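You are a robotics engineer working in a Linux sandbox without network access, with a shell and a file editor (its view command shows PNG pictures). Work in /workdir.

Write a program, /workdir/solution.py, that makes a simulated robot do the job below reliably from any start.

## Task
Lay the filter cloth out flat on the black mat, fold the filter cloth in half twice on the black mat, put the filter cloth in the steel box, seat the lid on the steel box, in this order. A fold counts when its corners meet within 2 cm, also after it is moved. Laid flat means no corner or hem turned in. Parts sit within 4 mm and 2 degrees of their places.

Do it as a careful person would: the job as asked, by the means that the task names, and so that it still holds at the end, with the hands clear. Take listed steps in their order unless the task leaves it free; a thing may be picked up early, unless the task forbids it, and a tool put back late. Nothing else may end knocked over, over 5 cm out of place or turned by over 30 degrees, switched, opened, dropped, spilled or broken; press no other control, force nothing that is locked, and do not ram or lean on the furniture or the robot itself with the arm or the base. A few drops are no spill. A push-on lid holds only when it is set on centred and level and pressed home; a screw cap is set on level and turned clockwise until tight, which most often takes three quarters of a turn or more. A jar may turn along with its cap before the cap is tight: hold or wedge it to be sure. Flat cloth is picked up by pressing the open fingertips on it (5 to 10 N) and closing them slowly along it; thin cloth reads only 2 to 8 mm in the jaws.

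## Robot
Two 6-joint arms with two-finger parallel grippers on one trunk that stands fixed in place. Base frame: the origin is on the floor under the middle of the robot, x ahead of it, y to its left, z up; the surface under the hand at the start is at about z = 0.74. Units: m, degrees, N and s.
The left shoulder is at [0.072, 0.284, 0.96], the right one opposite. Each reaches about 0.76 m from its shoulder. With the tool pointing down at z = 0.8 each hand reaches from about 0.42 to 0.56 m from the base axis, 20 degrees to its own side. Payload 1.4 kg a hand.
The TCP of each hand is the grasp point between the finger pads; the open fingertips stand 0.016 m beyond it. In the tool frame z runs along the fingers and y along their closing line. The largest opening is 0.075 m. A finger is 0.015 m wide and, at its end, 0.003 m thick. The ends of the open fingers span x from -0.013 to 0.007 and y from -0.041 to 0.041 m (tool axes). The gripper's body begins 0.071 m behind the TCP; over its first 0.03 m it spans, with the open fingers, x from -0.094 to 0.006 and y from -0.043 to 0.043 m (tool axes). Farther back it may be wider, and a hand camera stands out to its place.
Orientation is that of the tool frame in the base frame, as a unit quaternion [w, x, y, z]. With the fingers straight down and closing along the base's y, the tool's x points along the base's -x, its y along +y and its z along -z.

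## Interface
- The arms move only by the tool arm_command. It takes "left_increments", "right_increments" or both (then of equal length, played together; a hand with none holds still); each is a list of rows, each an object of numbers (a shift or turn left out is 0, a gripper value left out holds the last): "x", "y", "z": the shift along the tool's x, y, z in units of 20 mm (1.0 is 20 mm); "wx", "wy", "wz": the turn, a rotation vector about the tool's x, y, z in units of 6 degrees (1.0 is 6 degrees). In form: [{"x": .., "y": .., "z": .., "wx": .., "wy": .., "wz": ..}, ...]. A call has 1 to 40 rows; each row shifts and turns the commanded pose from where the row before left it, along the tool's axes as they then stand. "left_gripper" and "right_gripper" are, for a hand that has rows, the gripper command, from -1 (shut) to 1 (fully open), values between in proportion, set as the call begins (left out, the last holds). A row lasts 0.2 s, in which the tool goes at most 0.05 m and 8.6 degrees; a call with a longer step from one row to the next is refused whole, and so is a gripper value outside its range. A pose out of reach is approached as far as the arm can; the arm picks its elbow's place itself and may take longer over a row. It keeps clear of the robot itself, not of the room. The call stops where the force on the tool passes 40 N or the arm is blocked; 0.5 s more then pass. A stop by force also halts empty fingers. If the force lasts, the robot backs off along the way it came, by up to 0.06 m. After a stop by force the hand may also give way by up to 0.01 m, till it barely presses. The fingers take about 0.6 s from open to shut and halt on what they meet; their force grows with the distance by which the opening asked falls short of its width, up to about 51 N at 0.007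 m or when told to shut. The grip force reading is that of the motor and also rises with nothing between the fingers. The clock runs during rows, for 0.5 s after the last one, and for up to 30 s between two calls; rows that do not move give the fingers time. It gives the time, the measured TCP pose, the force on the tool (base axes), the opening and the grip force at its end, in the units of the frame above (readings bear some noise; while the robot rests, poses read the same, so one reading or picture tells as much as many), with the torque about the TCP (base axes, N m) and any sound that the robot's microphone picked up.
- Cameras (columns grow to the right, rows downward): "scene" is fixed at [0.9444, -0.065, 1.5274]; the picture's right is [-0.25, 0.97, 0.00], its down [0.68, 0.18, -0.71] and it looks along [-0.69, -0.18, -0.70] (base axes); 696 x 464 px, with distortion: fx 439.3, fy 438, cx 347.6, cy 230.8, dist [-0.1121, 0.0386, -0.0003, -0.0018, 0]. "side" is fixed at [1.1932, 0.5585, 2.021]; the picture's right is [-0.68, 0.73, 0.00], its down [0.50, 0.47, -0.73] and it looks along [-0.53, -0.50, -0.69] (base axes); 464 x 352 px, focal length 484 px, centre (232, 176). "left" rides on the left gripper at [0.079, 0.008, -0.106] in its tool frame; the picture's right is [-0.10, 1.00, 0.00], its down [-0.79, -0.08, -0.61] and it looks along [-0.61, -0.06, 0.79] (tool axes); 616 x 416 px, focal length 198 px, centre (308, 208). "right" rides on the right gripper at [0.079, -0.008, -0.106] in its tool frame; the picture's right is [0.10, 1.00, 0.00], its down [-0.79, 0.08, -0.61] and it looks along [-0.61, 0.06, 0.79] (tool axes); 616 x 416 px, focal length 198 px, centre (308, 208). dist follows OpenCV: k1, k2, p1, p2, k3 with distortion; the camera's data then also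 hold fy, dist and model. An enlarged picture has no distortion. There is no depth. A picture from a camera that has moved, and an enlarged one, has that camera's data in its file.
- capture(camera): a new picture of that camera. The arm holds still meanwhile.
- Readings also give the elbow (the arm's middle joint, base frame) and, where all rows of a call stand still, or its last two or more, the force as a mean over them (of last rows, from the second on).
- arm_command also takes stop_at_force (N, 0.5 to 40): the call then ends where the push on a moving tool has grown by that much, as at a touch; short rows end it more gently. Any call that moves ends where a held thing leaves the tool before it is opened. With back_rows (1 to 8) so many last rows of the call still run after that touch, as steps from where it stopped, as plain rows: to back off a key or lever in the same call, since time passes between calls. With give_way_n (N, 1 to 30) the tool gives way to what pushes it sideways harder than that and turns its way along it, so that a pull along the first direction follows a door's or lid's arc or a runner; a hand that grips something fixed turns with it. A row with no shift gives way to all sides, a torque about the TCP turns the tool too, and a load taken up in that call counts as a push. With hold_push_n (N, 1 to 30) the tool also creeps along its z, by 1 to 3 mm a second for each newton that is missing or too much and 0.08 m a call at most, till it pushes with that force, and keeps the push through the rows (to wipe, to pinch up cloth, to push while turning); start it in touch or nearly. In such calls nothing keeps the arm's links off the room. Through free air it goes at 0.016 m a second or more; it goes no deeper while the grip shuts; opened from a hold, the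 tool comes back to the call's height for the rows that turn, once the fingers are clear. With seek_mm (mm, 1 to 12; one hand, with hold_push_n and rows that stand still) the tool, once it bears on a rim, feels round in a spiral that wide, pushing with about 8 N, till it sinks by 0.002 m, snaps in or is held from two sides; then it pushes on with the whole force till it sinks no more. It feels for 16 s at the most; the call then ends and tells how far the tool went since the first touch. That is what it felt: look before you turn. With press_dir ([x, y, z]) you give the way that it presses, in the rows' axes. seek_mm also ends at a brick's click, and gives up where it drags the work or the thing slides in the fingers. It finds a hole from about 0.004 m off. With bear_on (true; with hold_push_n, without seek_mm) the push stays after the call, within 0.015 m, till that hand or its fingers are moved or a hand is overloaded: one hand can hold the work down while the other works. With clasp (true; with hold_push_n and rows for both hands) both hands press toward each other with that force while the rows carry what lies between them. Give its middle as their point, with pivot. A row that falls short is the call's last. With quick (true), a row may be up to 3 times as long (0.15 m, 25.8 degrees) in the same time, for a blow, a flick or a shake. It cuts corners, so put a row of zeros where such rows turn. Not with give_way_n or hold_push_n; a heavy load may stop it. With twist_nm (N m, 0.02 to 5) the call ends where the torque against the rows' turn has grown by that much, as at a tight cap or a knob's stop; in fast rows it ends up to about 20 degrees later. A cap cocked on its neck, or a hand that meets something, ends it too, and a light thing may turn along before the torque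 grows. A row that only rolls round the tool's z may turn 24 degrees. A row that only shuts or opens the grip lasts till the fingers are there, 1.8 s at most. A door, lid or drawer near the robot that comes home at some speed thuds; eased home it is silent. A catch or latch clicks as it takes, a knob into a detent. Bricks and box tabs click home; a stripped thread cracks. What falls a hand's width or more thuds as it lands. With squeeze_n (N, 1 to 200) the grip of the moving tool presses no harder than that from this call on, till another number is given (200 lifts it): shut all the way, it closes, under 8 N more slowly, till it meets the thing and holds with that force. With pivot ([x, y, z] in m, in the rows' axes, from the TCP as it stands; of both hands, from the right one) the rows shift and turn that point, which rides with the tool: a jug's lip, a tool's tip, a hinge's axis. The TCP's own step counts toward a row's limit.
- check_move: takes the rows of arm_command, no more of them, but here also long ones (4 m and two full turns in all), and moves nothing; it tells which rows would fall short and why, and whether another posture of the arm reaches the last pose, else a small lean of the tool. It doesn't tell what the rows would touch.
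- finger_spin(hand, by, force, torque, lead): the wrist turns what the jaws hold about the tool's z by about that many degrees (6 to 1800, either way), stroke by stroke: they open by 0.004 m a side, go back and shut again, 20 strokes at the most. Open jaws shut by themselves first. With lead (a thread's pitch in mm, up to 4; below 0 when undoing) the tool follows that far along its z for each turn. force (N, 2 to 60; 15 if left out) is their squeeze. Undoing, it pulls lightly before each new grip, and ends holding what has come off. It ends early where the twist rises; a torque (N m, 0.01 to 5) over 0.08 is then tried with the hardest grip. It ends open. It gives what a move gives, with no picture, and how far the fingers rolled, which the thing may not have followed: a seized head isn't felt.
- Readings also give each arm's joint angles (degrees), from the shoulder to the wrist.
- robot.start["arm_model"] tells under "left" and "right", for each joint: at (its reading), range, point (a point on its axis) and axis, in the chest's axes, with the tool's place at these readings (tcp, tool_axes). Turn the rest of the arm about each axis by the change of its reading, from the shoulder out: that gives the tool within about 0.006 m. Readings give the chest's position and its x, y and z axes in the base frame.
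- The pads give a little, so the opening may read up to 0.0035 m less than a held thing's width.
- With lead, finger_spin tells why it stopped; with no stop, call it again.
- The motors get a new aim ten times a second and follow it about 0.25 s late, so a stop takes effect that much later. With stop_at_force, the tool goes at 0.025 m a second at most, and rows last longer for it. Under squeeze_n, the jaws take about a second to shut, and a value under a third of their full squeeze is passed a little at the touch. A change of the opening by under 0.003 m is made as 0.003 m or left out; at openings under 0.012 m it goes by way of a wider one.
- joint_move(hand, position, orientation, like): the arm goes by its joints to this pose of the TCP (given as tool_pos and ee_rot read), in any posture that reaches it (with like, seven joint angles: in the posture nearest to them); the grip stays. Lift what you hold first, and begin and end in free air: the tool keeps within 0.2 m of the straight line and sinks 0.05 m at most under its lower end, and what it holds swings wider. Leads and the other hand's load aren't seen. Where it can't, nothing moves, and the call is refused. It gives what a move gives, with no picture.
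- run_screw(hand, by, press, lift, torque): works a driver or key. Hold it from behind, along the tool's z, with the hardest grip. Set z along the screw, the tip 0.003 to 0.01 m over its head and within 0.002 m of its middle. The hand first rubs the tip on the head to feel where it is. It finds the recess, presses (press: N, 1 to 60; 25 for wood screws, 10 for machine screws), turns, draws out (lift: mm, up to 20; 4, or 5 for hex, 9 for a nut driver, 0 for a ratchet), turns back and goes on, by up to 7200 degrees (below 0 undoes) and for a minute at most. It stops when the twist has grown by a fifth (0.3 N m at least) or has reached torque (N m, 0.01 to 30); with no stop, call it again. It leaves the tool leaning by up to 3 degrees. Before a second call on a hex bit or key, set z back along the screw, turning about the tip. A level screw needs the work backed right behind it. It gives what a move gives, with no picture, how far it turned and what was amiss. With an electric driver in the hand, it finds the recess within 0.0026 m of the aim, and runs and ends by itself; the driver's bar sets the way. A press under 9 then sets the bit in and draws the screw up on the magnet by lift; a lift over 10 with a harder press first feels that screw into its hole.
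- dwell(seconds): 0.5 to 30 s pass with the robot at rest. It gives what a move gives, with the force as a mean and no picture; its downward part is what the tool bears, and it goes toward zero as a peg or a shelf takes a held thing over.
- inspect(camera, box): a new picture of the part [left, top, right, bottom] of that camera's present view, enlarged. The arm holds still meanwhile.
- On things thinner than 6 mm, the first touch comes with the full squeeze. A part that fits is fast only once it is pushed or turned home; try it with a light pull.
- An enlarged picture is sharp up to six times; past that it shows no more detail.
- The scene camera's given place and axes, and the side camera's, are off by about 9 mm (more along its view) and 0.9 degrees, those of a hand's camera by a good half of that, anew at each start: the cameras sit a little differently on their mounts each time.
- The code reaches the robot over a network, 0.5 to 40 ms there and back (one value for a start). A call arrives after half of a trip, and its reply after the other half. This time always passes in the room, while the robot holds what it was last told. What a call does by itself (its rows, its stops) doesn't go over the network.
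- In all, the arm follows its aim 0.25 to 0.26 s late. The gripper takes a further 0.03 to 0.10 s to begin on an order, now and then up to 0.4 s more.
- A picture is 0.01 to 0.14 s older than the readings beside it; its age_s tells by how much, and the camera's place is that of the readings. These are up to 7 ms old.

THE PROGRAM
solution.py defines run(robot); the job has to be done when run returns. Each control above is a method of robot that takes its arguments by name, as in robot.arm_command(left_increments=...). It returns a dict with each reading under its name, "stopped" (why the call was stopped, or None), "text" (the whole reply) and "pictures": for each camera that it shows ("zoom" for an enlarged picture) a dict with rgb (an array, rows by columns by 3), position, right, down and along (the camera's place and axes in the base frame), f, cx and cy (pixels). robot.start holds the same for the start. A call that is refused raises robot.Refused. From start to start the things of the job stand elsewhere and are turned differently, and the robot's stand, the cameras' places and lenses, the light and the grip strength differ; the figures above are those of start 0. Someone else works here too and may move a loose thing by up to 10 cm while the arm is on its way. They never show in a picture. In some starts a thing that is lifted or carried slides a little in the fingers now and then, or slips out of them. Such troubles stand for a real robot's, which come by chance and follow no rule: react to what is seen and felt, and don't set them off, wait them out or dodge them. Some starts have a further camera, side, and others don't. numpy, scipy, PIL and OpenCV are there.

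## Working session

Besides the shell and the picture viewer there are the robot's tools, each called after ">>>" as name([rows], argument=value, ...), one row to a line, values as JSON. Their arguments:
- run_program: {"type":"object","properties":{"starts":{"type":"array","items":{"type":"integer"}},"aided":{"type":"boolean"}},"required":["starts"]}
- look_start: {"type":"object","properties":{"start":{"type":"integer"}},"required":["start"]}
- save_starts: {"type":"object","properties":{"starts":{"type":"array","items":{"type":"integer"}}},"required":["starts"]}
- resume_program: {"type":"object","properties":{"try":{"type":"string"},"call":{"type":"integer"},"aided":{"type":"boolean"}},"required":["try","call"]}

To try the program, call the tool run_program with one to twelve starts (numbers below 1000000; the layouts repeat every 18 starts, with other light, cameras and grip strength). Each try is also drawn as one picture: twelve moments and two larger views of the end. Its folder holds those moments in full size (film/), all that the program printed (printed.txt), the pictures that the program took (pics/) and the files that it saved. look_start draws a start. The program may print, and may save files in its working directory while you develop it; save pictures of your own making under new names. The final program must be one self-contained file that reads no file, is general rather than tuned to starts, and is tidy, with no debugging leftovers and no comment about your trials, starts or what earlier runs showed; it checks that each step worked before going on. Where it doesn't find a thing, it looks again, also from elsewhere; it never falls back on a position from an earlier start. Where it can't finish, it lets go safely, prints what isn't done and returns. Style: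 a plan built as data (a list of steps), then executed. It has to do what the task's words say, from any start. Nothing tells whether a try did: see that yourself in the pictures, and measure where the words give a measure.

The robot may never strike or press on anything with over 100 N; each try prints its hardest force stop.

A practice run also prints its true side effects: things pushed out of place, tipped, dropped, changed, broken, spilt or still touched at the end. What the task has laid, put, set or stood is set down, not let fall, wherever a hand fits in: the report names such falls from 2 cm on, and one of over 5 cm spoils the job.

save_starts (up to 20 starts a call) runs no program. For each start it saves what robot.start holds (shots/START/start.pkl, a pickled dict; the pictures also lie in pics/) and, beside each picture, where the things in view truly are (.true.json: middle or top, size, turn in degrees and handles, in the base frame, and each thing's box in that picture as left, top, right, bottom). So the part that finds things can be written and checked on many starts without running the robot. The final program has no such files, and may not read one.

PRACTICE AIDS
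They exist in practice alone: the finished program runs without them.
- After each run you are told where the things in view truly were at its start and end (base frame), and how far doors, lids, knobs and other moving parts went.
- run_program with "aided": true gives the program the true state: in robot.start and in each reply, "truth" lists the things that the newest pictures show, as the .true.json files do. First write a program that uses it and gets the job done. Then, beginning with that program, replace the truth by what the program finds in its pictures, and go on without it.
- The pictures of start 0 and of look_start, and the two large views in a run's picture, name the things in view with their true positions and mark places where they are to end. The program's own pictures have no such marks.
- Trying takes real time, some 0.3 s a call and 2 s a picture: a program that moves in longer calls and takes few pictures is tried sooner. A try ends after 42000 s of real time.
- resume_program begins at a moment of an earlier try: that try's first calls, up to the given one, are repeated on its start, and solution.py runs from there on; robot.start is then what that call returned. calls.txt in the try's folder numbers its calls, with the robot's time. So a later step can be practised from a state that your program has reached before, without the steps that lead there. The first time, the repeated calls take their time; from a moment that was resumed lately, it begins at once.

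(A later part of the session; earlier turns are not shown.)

```bash
cd /workdir && wc -l src/*.py && ls runs | tail -30
```

```text
   146 src/a_geometry.py
   173 src/b_pictures.py
   167 src/c_survey.py
   374 src/d_motion.py
    53 src/e_setup.py
   155 src/f_cloth_vision.py
   167 src/f_steel_vision.py
   246 src/g_cloth_hands.py
   290 src/h_cloth_steps.py
    43 src/i_box.py
   199 src/j_lid.py
    96 src/y_job.py
    11 src/z_run.py
  2120 total
020_start5
020_start7
020_start8
021_start1
021_start10
021_start12
021_start13
021_start14
021_start15
021_start17
021_start2
021_start4
021_start5
021_start7
021_start8
022_start1
023_start2
024_start1
024_start10
024_start12
024_start13
024_start14
024_start15
024_start17
024_start2
024_start4
024_start5
024_start7
024_start8
025_start17
```

```bash
cd /workdir && cat src/g_cloth_hands.py
```

```text
# ---------------------------------------------------------------- handling the cloth

CLOTH_SIDE = 0.318
LAYER = 0.002
SCOOP_OPENINGS = {1: 0.038, 2: 0.042, 4: 0.05}
SCOOP_MARGIN = 0.006
SCOOP_DEPTH = {1: 0.018, 2: 0.016, 4: 0.02}
SCOOP_LEANS = {1: rad(3.2), 2: rad(5.5), 4: rad(12)}
SWEEP_LEAN = rad(7)
JAW_SPEED = 0.026
PRESS_FORCE = 2.0
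HOVER = 0.09
HOLDING = 0.0011


def side_of(hand):
    return 1 if hand.name == 'left' else -1


def upright(hand, tip, facing=None, tilt=0.0):
    """Joint angles for this place with the fingers pointing down as nearly as they can, facing so or as now."""
    way = hand.outward(tip)
    roll = np.clip(hand.q[5] if facing is None else facing - way, JOINT_LOW[5], JOINT_HIGH[5])
    guess = np.r_[hand.joints(tip, grip_axes(way, tilt))[:5], roll]
    return hand.reach(tip, grip_axes(way + roll, tilt, way), guess, np.r_[left_of(direction(way)), 0])


def watch_pose(hand, xy):
    """A pose high by the shoulder from which the hand's camera sees this place clear of the fingers."""
    way, far = hand.outward(xy), norm(xy - hand.foot[:2])
    tilt = np.clip(np.arctan2(far - 0.13, 0.45) - rad(8), rad(12), rad(45))
    return upright(hand, at(hand.foot[:2] + 0.24 * direction(way), 0.33), way, tilt)


def park_pose(hand):
    """A pose off to the arm's own side, out of the other's way and of the cameras' view."""
    way = hand.outward((0, 0)) / 4 + side_of(hand) * rad(55)
    return upright(hand, at(hand.foot[:2] + 0.27 * direction(way), 0.3), way, rad(20))


def tipped(toward, angle):
    """The turn that tips this level direction downward."""
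    return turn(np.r_[left_of(toward), 0] * angle)


class Scoop:
    """A grasp in which one finger holds the cloth down and the other sweeps a corner over the mat up against it."""

    press, sweep_lean = 2.0, SWEEP_LEAN

    def __init__(self, hand, xy, bisector, layers, swing, side, least_tilt, steeper=0.0):
        self.hand, self.xy, self.bisector, self.layers = hand, xy, bisector, layers
        self.style, self.opening = (swing, side, least_tilt), SCOOP_OPENINGS[layers]
        self.inward = direction(heading(bisector) + swing)
        self.facing = hand.outward(xy) + wrap(heading(self.inward) + side * np.pi / 2 - hand.outward(xy))
        self.lean = SCOOP_LEANS[layers] + steeper
        self.place()
        for self.tilt in np.arange(least_tilt, rad(43), rad(2)):
            self.axes = grip_axes(self.facing, self.tilt)
            self.q = hand.joints(at(self.middle), self.leaning(0))
            self.possible = hand.can_take(self.q)
            if self.possible:
                break
        fingers = hand.fingers(self.q, self.opening)
        self.possible = self.possible and all(thing.gaps(fingers).min() > 0.004 for thing in hand.obstacles.values())
        self.balls = hand.balls(self.q)
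        self.cost = (self.tilt / rad(30)) ** 2 + (swing / rad(25)) ** 2

    def place(self):
        """Set where the open fingers come down, and where they meet."""
        self.middle = (self.xy + self.inward * (self.opening / 2 - SCOOP_MARGIN)
                       + self.opening / 2 * (self.bisector - self.inward * (self.inward @ self.bisector)))
        self.pinch = self.middle + self.opening / 2 * self.inward

    def leaning(self, shut):
        """Axes that keep the outer finger on the mat when the jaws are so far shut."""
        return tipped(self.inward, -self.lean - self.sweep_lean * shut ** 2) @ self.axes

    def pose(self, height, xy=None, shut=0.0):
        tip = at(self.middle if xy is None else xy, height + 0.005 * np.sin(self.tilt) + self.layers * LAYER / 4)
        return self.hand.reach(tip, self.leaning(shut), self.q, self.axes[:, 1])

    def sighted(self, view, within):
        """Where a view from close by shows the place to be taken; None if it is not there."""
        outline = cloth_outline([view])
        if not len(outline.points):
            return None
        corners = [corner.xy for corner in outline.corners if corner.inward @ self.bisector > 0.3]
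        places = sorted(corners, key=lambda xy: norm(xy - self.xy)) + [outline.points[outline.nearest(self.xy)]]
        return next((xy for xy in places if norm(xy - self.xy) < within), None)

    def aimed(self, view, within, steeper):
        xy = self.sighted(view, within)
        return None if xy is None else type(self)(self.hand, xy, self.bisector, self.layers, *self.style, steeper)

    def miss(self):
        return self.hand.tip[:2] - self.middle

    def amiss(self, rig):
        return not -0.007 < self.miss() @ self.inward < 0.004 or norm(self.miss()) > 0.008

    def hem(self, toward):
        """The heading of the corner's hem that runs more nearly that way."""
        angle = wrap(heading(toward) - heading(self.bisector))
        return heading(toward) - angle + np.copysign(np.pi / 4, angle)

    def carrying(self, hem, yaw, over, bend):
        """Axes that keep a line of this heading level, the cloth yawed, turned over about it and bent at the tips."""
        body = left_of(direction(hem)) * np.sign(left_of(direction(hem)) @ self.bisector)
        return about_z(yaw) @ tipped(body, over) @ tipped(self.inward, bend - np.pi / 2) @ self.axes


class LineScoop(Scoop):
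    """A scoop of the cloth's edge where a printed line ends, the bisector running along that line."""

    between = (-0.008, 0.012)

    def sighted(self, view, within):
        outline = cloth_outline([view])
        xy = outline.crossing(self.xy, self.bisector) if len(outline.points) else None
        return xy if xy is not None and norm(xy - self.xy) < within else None

    def amiss(self, rig):
        """Whether the fingertips, where they have come down, are off the edge or off the line between them."""
        across, tip = left_of(self.bisector), self.hand.tip
        view = rig.glance(self.hand)
        line = printed_line([view], tip[:2], self.bisector, self.between, tip[2] - MAT_Z + (self.layers - 1) * LAYER, 0.009)
        note('   line', self.hand.name[0], None if line is None else np.array([(line - self.xy) @ across, (tip[:2] - line) @ across]))
        if line is not None:
            self.xy = self.xy + ((line - self.xy) @ across) * across
            self.place()
        return not -0.007 < self.miss() @ self.bisector < 0.004 or abs(self.miss() @ across) > 0.0015


class LinePinch(LineScoop):
    """A grasp in which both fingers press on the cloth, either side of a printed line, and gather it up between them."""

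    press, sweep_lean, between = 5.0, 0.0, (0.0, 0.02)

    def place(self):
        self.middle = self.pinch = self.xy + 0.016 * self.bisector
        self.lean, self.opening = 0.0, 0.03


def scoop_options(hand, corner, layers=1, tilts=(0,), swings=(0, 15, -15, 30, -30), kind=Scoop):
    """The scoops of this corner that the hand can make, the easiest first."""
    options = [kind(hand, corner.xy, corner.inward, layers, rad(swing), side, rad(tilt))
               for swing in swings for side in (1, -1) for tilt in tilts]
    return sorted((scoop for scoop in options if scoop.possible), key=lambda scoop: scoop.cost)


def touch_down(rig, scoops):
    """Set the open fingertips on their places, again where they miss."""
    rig.line({s.hand: [s.pose(0.024)] for s in scoops}, rows=3)
    astray, leads = scoops, dict.fromkeys(scoops, 0.0)
    for left in range(3 if isinstance(scoops[0], LineScoop) else 1, -1, -1):
        rig.line({s.hand: [s.pose(0.009, s.middle + leads[s])] for s in astray}, rows=2)
        rig.line({s.hand: [s.pose(-0.003, s.middle + leads[s])] for s in astray}, speed=0.03,
                 loads={s.hand: s.hand.bearing(-s.press * UP) for s in astray})
        note(' miss', *[np.array([s.miss() @ s.bisector, s.miss() @ left_of(s.bisector)]) for s in astray])
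        astray = [s for s in astray if s.amiss(rig)]
        if not left or not astray:
            break
        leads = {s: leads[s] - 0.7 * s.miss() for s in astray}
        rig.line({s.hand: [s.pose(0.02, s.middle + leads[s])] for s in astray}, rows=2)


def sweep(rig, scoops):
    """Shut the jaws slowly while each hand follows the place where its fingers are to meet."""
    closed = JAW_SPEED * ROW_TIME * np.arange(1, max(s.opening for s in scoops) / JAW_SPEED / ROW_TIME + 1)
    paths = {s.hand: [s.pose(-0.003, s.hand.tip[:2] + shut * (s.pinch - s.hand.tip[:2]), shut)
                      for shut in np.minimum(closed / s.opening, 1)] for s in scoops}
    rig.play(paths, openings=dict.fromkeys(paths, 0.0), loads={hand: hand.load for hand in paths}, squeeze_n=30)
    if max(hand.width for hand in paths) > 0.006:
        rig.rest(0.5)
    note('  swept', *[f'w{s.hand.width * 1e4:.0f} lag {(s.pinch - s.hand.tip[:2]) @ s.inward * 1e3:.0f} z{(s.hand.tip[2] - MAT_Z) * 1e3:.1f}' for s in scoops])
    for scoop in scoops:
        scoop.pinch = scoop.hand.tip[:2]
    rig.line({s.hand: [s.pose(0.012, s.pinch, 1)] for s in scoops}, speed=0.1)


def take(rig, scoops, within=0.025):
    """Look closely, set the open fingers down and sweep the cloth up; the scoops as made, or None."""
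    made = {scoop.hand: scoop for scoop in scoops}
    idle = {hand: park_pose(hand) for hand in rig.hands if hand not in made}
    for tried in range(3):
        if not rig.travel({s.hand: s.pose(HOVER) for s in scoops} | idle, openings={s.hand: s.opening for s in scoops}):
            return None
        idle = {}
        scoops = [s.aimed(rig.look(s.hand.name), within + 0.01 * tried, rad(3) * tried) for s in scoops]
        if None in scoops:
            note('aim failed')
            return None
        made.update({s.hand: s for s in scoops})
        touch_down(rig, scoops)
        note(*[f'press {s.hand.name[0]} {(s.xy * 1e3).round()} in {np.degrees(heading(s.inward)):.0f} face {np.degrees(s.facing):.0f} tilt {np.degrees(s.tilt):.0f} z{(s.hand.tip[2] - MAT_Z) * 1e3:.0f} off {s.miss() @ s.bisector * 1e3:.0f},{s.miss() @ left_of(s.bisector) * 1e3:.0f} F{s.hand.force[2]:.0f} |' for s in scoops])
        sweep(rig, scoops)
        stage('held', scoops)
        scoops = [s for s in scoops if s.hand.width < HOLDING]
        if not scoops:
            return list(made.values())
        rig.line({s.hand: [s.pose(0.008, s.xy + SCOOP_DEPTH[s.layers] * s.bisector, 1)] for s in scoops}, speed=0.05)
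        let_go(rig, [scoop.hand for scoop in scoops])
    return None


def let_go(rig, hands, opening=0.018):
    """Open the fingers a little and draw them back off the cloth."""
    rig.grip(dict.fromkeys(hands, opening), rows=2)
    routes = {}
    for hand in hands:
        tip, axes = hand.pose()
        routes[hand] = [hand.reach(tip - back * axes[:, 2] + up * UP, axes, hand.q)
                        for back, up in ((0.024, 0.006), (0.04, 0.03))]
    rig.line(routes, speed=0.12)


def pinch_anywhere(rig, outline):
    """Pinch the cloth up where it is deepest and a hand gets at it; that hand, or None."""
    depth = cv2.distanceTransform(np.uint8(outline.mask), cv2.DIST_L2, 3)[::12, ::12]
    cells = np.argwhere(depth > 8)
    for xy in TABLE_GRID.place(12 * cells[np.argsort(-depth[tuple(cells.T)])])[:80]:
        hand = min(rig.hands, key=lambda hand: norm(xy - hand.foot[:2]))
        low, high = (upright(hand, at(xy, height), hand.outward(xy)) for height in (0.002, 0.12))
        clear = all(thing.gaps(hand.fingers(low, 0.04)).min() > 0.006 for thing in rig.obstacles.values())
        if clear and not rig.obstacles['lid'].outside(xy) < 0 and norm(hand.pose(low)[0] - at(xy)) < 0.006:
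            rig.travel({hand: high, rig.other(hand): park_pose(rig.other(hand))}, openings={hand: 0.04})
            rig.line({hand: [upright(hand, at(xy, 0.03))]}, speed=0.12)
            rig.line({hand: [low]}, speed=0.03, loads={hand: hand.bearing(-PRESS_FORCE * UP, low)})
            rig.grip({hand: 0.0}, rows=9, squeeze_n=30)
            rig.line({hand: [high]}, speed=0.12)
            return hand if hand.width > HOLDING else None
    return None


def put_down(rig):
    """Lower whatever the hands still hold to just over the mat, and let it go."""
    for hand in rig.hands:
        if hand.opening == 0 and hand.width > HOLDING and hand.tip[2] > MAT_Z + 0.04:
            side = side_of(hand)
            place = np.clip(hand.tip[:2] * [1, side], [-0.12, 0.08], [0.05, 0.14]) * [1, side]
            rig.line({hand: [upright(hand, at(place, 0.015))]}, speed=0.15)
        if hand.opening == 0:
            let_go(rig, [hand], 0.03)
```

```bash
cd /workdir && cat src/h_cloth_steps.py
```

```text
# ---------------------------------------------------------------- spreading

LAYING = ((0.3, 0.295, 85, -35), (0.2, 0.19, 70, -5), (0.11, 0.09, 45, 20), (0.05, 0.035, 20, 40), (0, 0.014, 0, 50))


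class Site:
    """Where the cloth is to lie: its middle, and the way that leads from its near hem to its far one."""

    def __init__(self, middle, ahead):
        self.middle, self.ahead, self.left = np.array(middle), direction(ahead), left_of(direction(ahead))

    def xy(self, ahead, left=0.0):
        return self.middle + ahead * self.ahead + left * self.left


def choose_site(rig):
    near = max(-0.2, rig.left.foot[0] / 2 + rig.right.foot[0] / 2 + 0.245)
    return Site((near + CLOTH_SIDE / 2, 0.025), 0.0)


class Hold:
    """A corner in the jaws, and how the hand must turn to lay the cloth ahead of it on the site."""

    def __init__(self, scoop, toward, site):
        self.scoop, self.hand, self.hem = scoop, scoop.hand, scoop.hem(toward)
        self.yaw = heading(toward) - self.hem + wrap(heading(-side_of(self.hand) * site.left) - heading(toward))
        self.flips = direction(heading(scoop.bisector) + self.yaw) @ site.ahead < 0

    def joints(self, tip, share, steep, bend, guess):
        """For the cloth turned so far to the site, falling away ahead so steeply and bent so at the fingertips."""
        over, bend = (np.pi - steep, -bend) if self.flips else (steep, bend)
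        yaw = share * self.yaw
        return self.hand.reach(tip, self.scoop.carrying(self.hem, yaw, over, bend), guess,
                               np.r_[direction(self.hem + yaw), 0])

    def strain(self, site):
        """How far the wrist would fall short of keeping the hem untwisted."""
        lying = self.scoop.facing + self.yaw - self.flips * side_of(self.hand) * np.pi / 2
        hanging = lying + side_of(self.hand) * np.pi / 4
        rolls = [facing - self.hand.outward(site.xy(ahead, side_of(self.hand) * 0.14))
                 for facing, ahead in ((hanging, 0.2), (lying, -0.15))]
        return sum((max(abs(roll) - rad(112), 0) / rad(60)) ** 2 for roll in rolls)


def best_pair(rig, site, corners, limit):
    """The cheapest scoops of two corners, by the left hand and the right, that keep the arms apart."""
    choices = [[(s.cost + min(Hold(s, other.xy - corner.xy, site).strain(site), 2.5), s)
                for s in scoop_options(hand, corner)]
               for hand, corner, other in zip(rig.hands, corners, corners[::-1])]
    pairs = sorted(((a + b, s, t) for a, s in choices[0] for b, t in choices[1]), key=lambda pair: pair[0])
    return next(((cost, [s, t]) for cost, s, t in pairs if cost < limit and gap_between(s.balls, t.balls) > 0.03),
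                (np.inf, None))


def shunning(corner, shunned):
    return sum(cost for xy, cost in shunned if norm(corner.xy - xy) < 0.03)


def choose_hem(rig, site, outline, shunned):
    """Scoops for the two pointed places of the outline that most likely span a whole hem."""
    def corner_cost(corner):
        return min(corner.doubt, 12) / 4 + min(corner.blunt / 0.012, 1) + shunning(corner, shunned)

    pairs = [(corner_cost(a) + corner_cost(b) + abs(norm(a.xy - b.xy) - CLOTH_SIDE + 0.01) / 0.04
              + min(outline.bulge(a.xy, b.xy) / 0.03, 2), a, b)
             for a, b in permutations(outline.corners, 2)
             if norm(a.xy - b.xy) > 0.18 and unit(a.xy - b.xy) @ site.left > -0.35]
    best = (np.inf, None)
    for cost, *corners in sorted(pairs, key=lambda pair: pair[0]):
        extra, scoops = best_pair(rig, site, corners, 2 * (best[0] - cost)) if cost < best[0] else (0, None)
        if scoops:
            best = (cost + extra / 2, scoops)
    note('hem cost', float(best[0]))
    return best[1]


def choose_corner(rig, outline, shunned):
    """A scoop, by the left hand if it can, of the place of the outline that is most likely a corner."""
    options = [(min(corner.doubt, 30) / 3 + scoop.cost + 4 * (hand is rig.right) + 2 * shunning(corner, shunned), scoop)
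               for corner in outline.corners for hand in rig.hands for scoop in scoop_options(hand, corner)[:1]]
    return [min(options, key=lambda option: option[0])[1]] if options else None


def trail_out(rig, site, hand):
    """Hang the cloth by one corner and trail it over the mat, which brings its other corners out."""
    side = side_of(hand)
    start, end = site.xy(0.14, 0.02 - 0.17 * side), site.xy(-0.11, 0.03 + 0.16 * side)
    facing = hand.outward(site.middle)
    rise = [upright(hand, at((hand.tip[:2] + start) / 2, 0.28)), upright(hand, at(start, 0.46), facing)]
    fall = [upright(hand, at(start + share * (end - start), height), facing)
            for share, height in ((0.14, 0.39), (0.8, 0.09), (1, 0.012))]
    if rig.line({hand: rise}, speed=0.25) and rig.line({hand: fall}, speed=0.18):
        let_go(rig, [hand], 0.03)


def hang_and_lay(rig, site, scoops):
    """Lift the cloth by two places, draw it taut, and lay it out by drawing it toward the robot."""
    left, right = rig.hands
    holds = [Hold(s, t.xy - s.xy, site) for s, t in (scoops, scoops[::-1])]
    middle, across = (left.tip + right.tip)[:2] / 2, (left.tip - right.tip)[:2]
    swing, span = wrap(heading(site.left) - heading(across)), norm(across)
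    front = 0.01 - CLOTH_SIDE / 2
    top = site.xy(front + 0.34)

    def lead(stops, **options):
        routes = {hand: [hand.q] for hand in rig.hands}
        for xy, width, height, share, steep, bend in stops:
            way = direction(heading(across) + share * swing)
            for hold in holds:
                tip = at(xy + side_of(hold.hand) * width / 2 * way, height)
                routes[hold.hand].append(hold.joints(tip, share, steep(hold), bend(hold), routes[hold.hand][-1]))
        if not rig.line({hand: route[1:] for hand, route in routes.items()}, **options):
            raise Failed('a corner was lost on the way')

    def rising(share):
        return (lambda hold: np.pi / 2 * (2 - share if hold.flips else share),
                lambda hold: (1 - share) * np.pi / 2 * (-1 if hold.flips else 1) - share * rad(45))

    def fixed(steep, bend):
        return lambda hold: rad(steep), lambda hold: rad(bend)

    lead([(middle + share ** 2 * (top - middle), max(0.96 * span, share * 0.2), 0.02 + 0.32 * share ** 0.7, share,
           *rising(share ** 0.6)) for share in (0.1, 0.25, 0.5, 0.75, 1)], speed=0.22)
    for _ in range(8):
        span = norm(left.tip - right.tip)
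        lead([(top, span + 0.03, 0.34, 1, *rising(1))], speed=0.05)
        if norm(left.tip - right.tip) < span + 0.018:
            break
    span = norm(left.tip - right.tip)
    note('taut', float(span), 'flips', [h.flips for h in holds], [round(np.degrees(h.yaw)) for h in holds])
    aside = np.array([max(-0.13 - site.xy(front)[0], 0.02), 0.035]) * (span > CLOTH_SIDE + 0.035)
    lead([(site.xy(front + ahead) + aside * (1 - ahead / 0.3), span + 0.008, height, 1, *fixed(steep, bend))
          for ahead, height, steep, bend in LAYING], speed=0.16)
    stage('laid', scoops)


def flaw(outline, site):
    """How far the outline is from the whole square lying on the mat; under 1, no corner or hem is turned in."""
    quad = outline.quad(site.ahead)
    if quad is None:
        return np.inf
    sides = [(a.xy, b.xy) for a, b in zip(quad, quad[1:] + quad[:1])]
    note('quad', 'sides', np.array([norm(a - b) for a, b in sides]), 'bulge', np.array([outline.bulge(a, b, 0.03) for a, b in sides]), 'blunt', np.array([c.blunt for c in quad]), 'angle', [round(np.degrees(c.angle)) for c in quad])
    return max([(1 - outline.area / CLOTH_SIDE ** 2) / 0.04]
               + [max(c.blunt / 0.009, (np.abs(c.xy) - MAT_HALF).max() / 0.008) for c in quad]
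               + [max((CLOTH_SIDE - norm(a - b)) / 0.016, outline.bulge(a, b, 0.03) / 0.012) for a, b in sides])


def lies_flat(job):
    return flaw(job.cloth, job.site) < min(0.8 + 0.1 * job.tries[spread_cloth], 1.5)


def spread_cloth(job):
    """One round of spreading: lay the cloth out by a hem or, where none shows, trail it out by a corner."""
    rig, site, outline = job.rig, job.site, job.cloth
    if not len(outline.points):
        raise Failed('the cloth is not in view')
    heap = outline.area < 0.035 and np.ptp(outline.points, axis=0).max() < 0.27 or outline.middle[1] > 0.2
    stuck = job.lays >= 3 and outline.area < 0.9 * CLOTH_SIDE ** 2
    scoops = (not heap and not stuck and choose_hem(rig, site, outline, job.shunned)
              or choose_corner(rig, outline, job.shunned))
    if not scoops or job.misses >= 3:
        hand, job.shunned, job.lays, job.misses = pinch_anywhere(rig, outline), [], 0, 0
        return hand and trail_out(rig, site, hand)
    made = take(rig, scoops, 0.035)
    if not made:
        job.shunned, job.misses = job.shunned + [(scoop.xy, 3.0) for scoop in scoops], job.misses + 1
    elif len(made) == 2:
        job.shunned, job.lays, job.misses = [], job.lays + 1, 0
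        hang_and_lay(rig, site, made)
        job.shunned = [(hand.tip[:2], 1.0) for hand in rig.hands]
        let_go(rig, rig.hands)
    else:
        trail_out(rig, site, made[0].hand)
        job.shunned, job.lays, job.misses = [], 0, 0


# ---------------------------------------------------------------- folding

End = namedtuple('End', 'xy inward')
TRAILING = ((0.215, 0.178, 0), (0.165, 0.15, 5), (0.11, 0.105, 20), (0.06, 0.055, 35), (0.025, 0.025, 45), (0, 0.012, 50))


def line_ends(job, along, layers):
    """The two ends of the printed line that halves the cloth and runs about that way, the one behind first."""
    middle, _, angle = cv2.minAreaRect(np.float32(job.cloth.points))
    along = direction(heading(along) + wrap(rad(angle) - heading(along), np.pi / 2))
    half = np.ptp(job.cloth.points @ along) / 2
    places = [printed_line(job.views, middle - half * way, way, (0.02, 0.06), (2 * layers - 1) * LAYER, 0.025)
              for way in (along, -along)]
    if any(xy is None for xy in places):
        raise Failed('the line to fold on does not show')
    along = unit(places[1] - places[0])
    return [End(job.cloth.crossing(xy, along), way) for xy, way in zip(places, (along, -along))]


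class Line:
    """The cloth's fold line, drawn taut between two hands."""

    def __init__(self, grips):
        self.grips = grips
        self.middle, across = (grips[0].pinch + grips[1].pinch) / 2, grips[0].pinch - grips[1].pinch
        self.span, self.heading = norm(across), heading(across)

    def routes(self, stops, way):
        """Joint angles for stops (middle, height, share of the turn, trailing angle) that leave the line square to way."""
        turned = wrap(heading(way) + np.pi / 2 - self.heading, np.pi)
        routes = {grip.hand: [grip.q] for grip in self.grips}
        for xy, height, share, trailing in stops:
            along = direction(self.heading + share * turned)
            for grip, side in zip(self.grips, (1, -1)):
                axes = tipped(way, rad(trailing)) @ about_z(share * turned) @ grip.leaning(1)
                tip = at(xy + side * self.span / 2 * along, height)
                routes[grip.hand].append(grip.hand.reach(tip, axes, routes[grip.hand][-1]))
        return {hand: route[1:] for hand, route in routes.items()}

    def lead(self, rig, stops, way, speed):
        if not rig.line(self.routes(stops, way), speed) or min(grip.hand.width for grip in self.grips) < HOLDING:
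            raise Failed('the cloth was lost on the way')

    def hang(self, rig, xy, height, way):
        """Lift the line until both halves hang from it, bring it over this place and draw it taut."""
        self.lead(rig, [(self.middle + share * (xy - self.middle), rise * height, share, 0)
                        for share, rise in ((0, 0.4), (0.1, 0.8), (0.4, 1), (1, 1))], way, 0.16)
        self.span += 0.02
        self.lead(rig, [(xy, height, 1, 0)], way, 0.05)
        note('  span', np.array([self.span - 0.02, norm(self.grips[0].hand.tip - self.grips[1].hand.tip)]))
        self.span = norm(self.grips[0].hand.tip - self.grips[1].hand.tip) + 0.004
        stage('hanging', self.grips, 0.17)

    def trail(self, rig, end, way, path):
        """Draw the hanging cloth that way and down, until it lies behind the line."""
        self.lead(rig, [(end - back * way, height, 1, trailing) for back, height, trailing in path], way, 0.12)
        stage('laid', self.grips, 0.17)

    def fold(self, rig, middle, way):
        end = middle + CLOTH_SIDE / 4 * way
        self.hang(rig, end - TRAILING[0][0] * way, TRAILING[0][1], way)
        self.trail(rig, end, way, TRAILING[1:])


def take_line(rig, ends, layers, kind, swing=0, facing=0.0):
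    """Take the line by these ends, with the left hand and the right."""
    plans = [(s.cost + t.cost + max(0.03 - gap_between(s.balls, t.balls), 0) / 0.005
              + wrap(s.facing - facing) ** 2 + wrap(t.facing - facing) ** 2, s, t)
             for s in scoop_options(rig.left, ends[0], layers, (0,), (swing,), kind)
             for t in scoop_options(rig.right, ends[1], layers, (0,), (swing,), kind)]
    grips = plans and take(rig, list(min(plans, key=lambda plan: plan[0])[1:]), 0.015)
    if not grips:
        raise Failed('the cloth cannot be taken')
    return Line(grips)


def fold_once(job):
    rig, site = job.rig, job.site
    ends = line_ends(job, -site.left, 1)
    if VARIANT['first'] == 'pinch':
        line = take_line(rig, ends, 1, LinePinch, 90, -np.pi / 2)
    else:
        line = take_line(rig, ends, 1, LineScoop)
    line.fold(rig, np.maximum(site.xy(-0.02, 0.01), -0.025), direction(rad(-115)))
    let_go(rig, rig.hands)


def fold_again(job):
    rig, site = job.rig, job.site
    job.line = line = take_line(rig, line_ends(job, direction(rad(-110)), 2), 2, LineScoop)
    line.fold(rig, site.xy(-0.02, -0.04), -site.ahead)
    job.held = {hand: hand.q.copy() for hand in rig.hands}
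    if VARIANT['regrip']:
        let_go(rig, rig.hands)


def has_shape(outline, short, long):
    """Whether the outline fills a rectangle with these sides; a flap that is off makes it wider or leaves it gaps."""
    if not len(outline.points):
        return False
    sides = sorted(cv2.minAreaRect(np.float32(outline.points))[1])
    note('shape', np.array(sides), 'fill', outline.area / (short * long))
    return sides[0] < short + VARIANT['wide'] and sides[1] < long + VARIANT['long'] and outline.area > VARIANT['fill'] * short * long


def folded_once(job):
    return has_shape(job.cloth, CLOTH_SIDE / 2, CLOTH_SIDE) and job.cloth.quad(job.site.ahead) is not None


def folded_twice(job):
    return has_shape(job.cloth, CLOTH_SIDE / 2, CLOTH_SIDE / 2)
```

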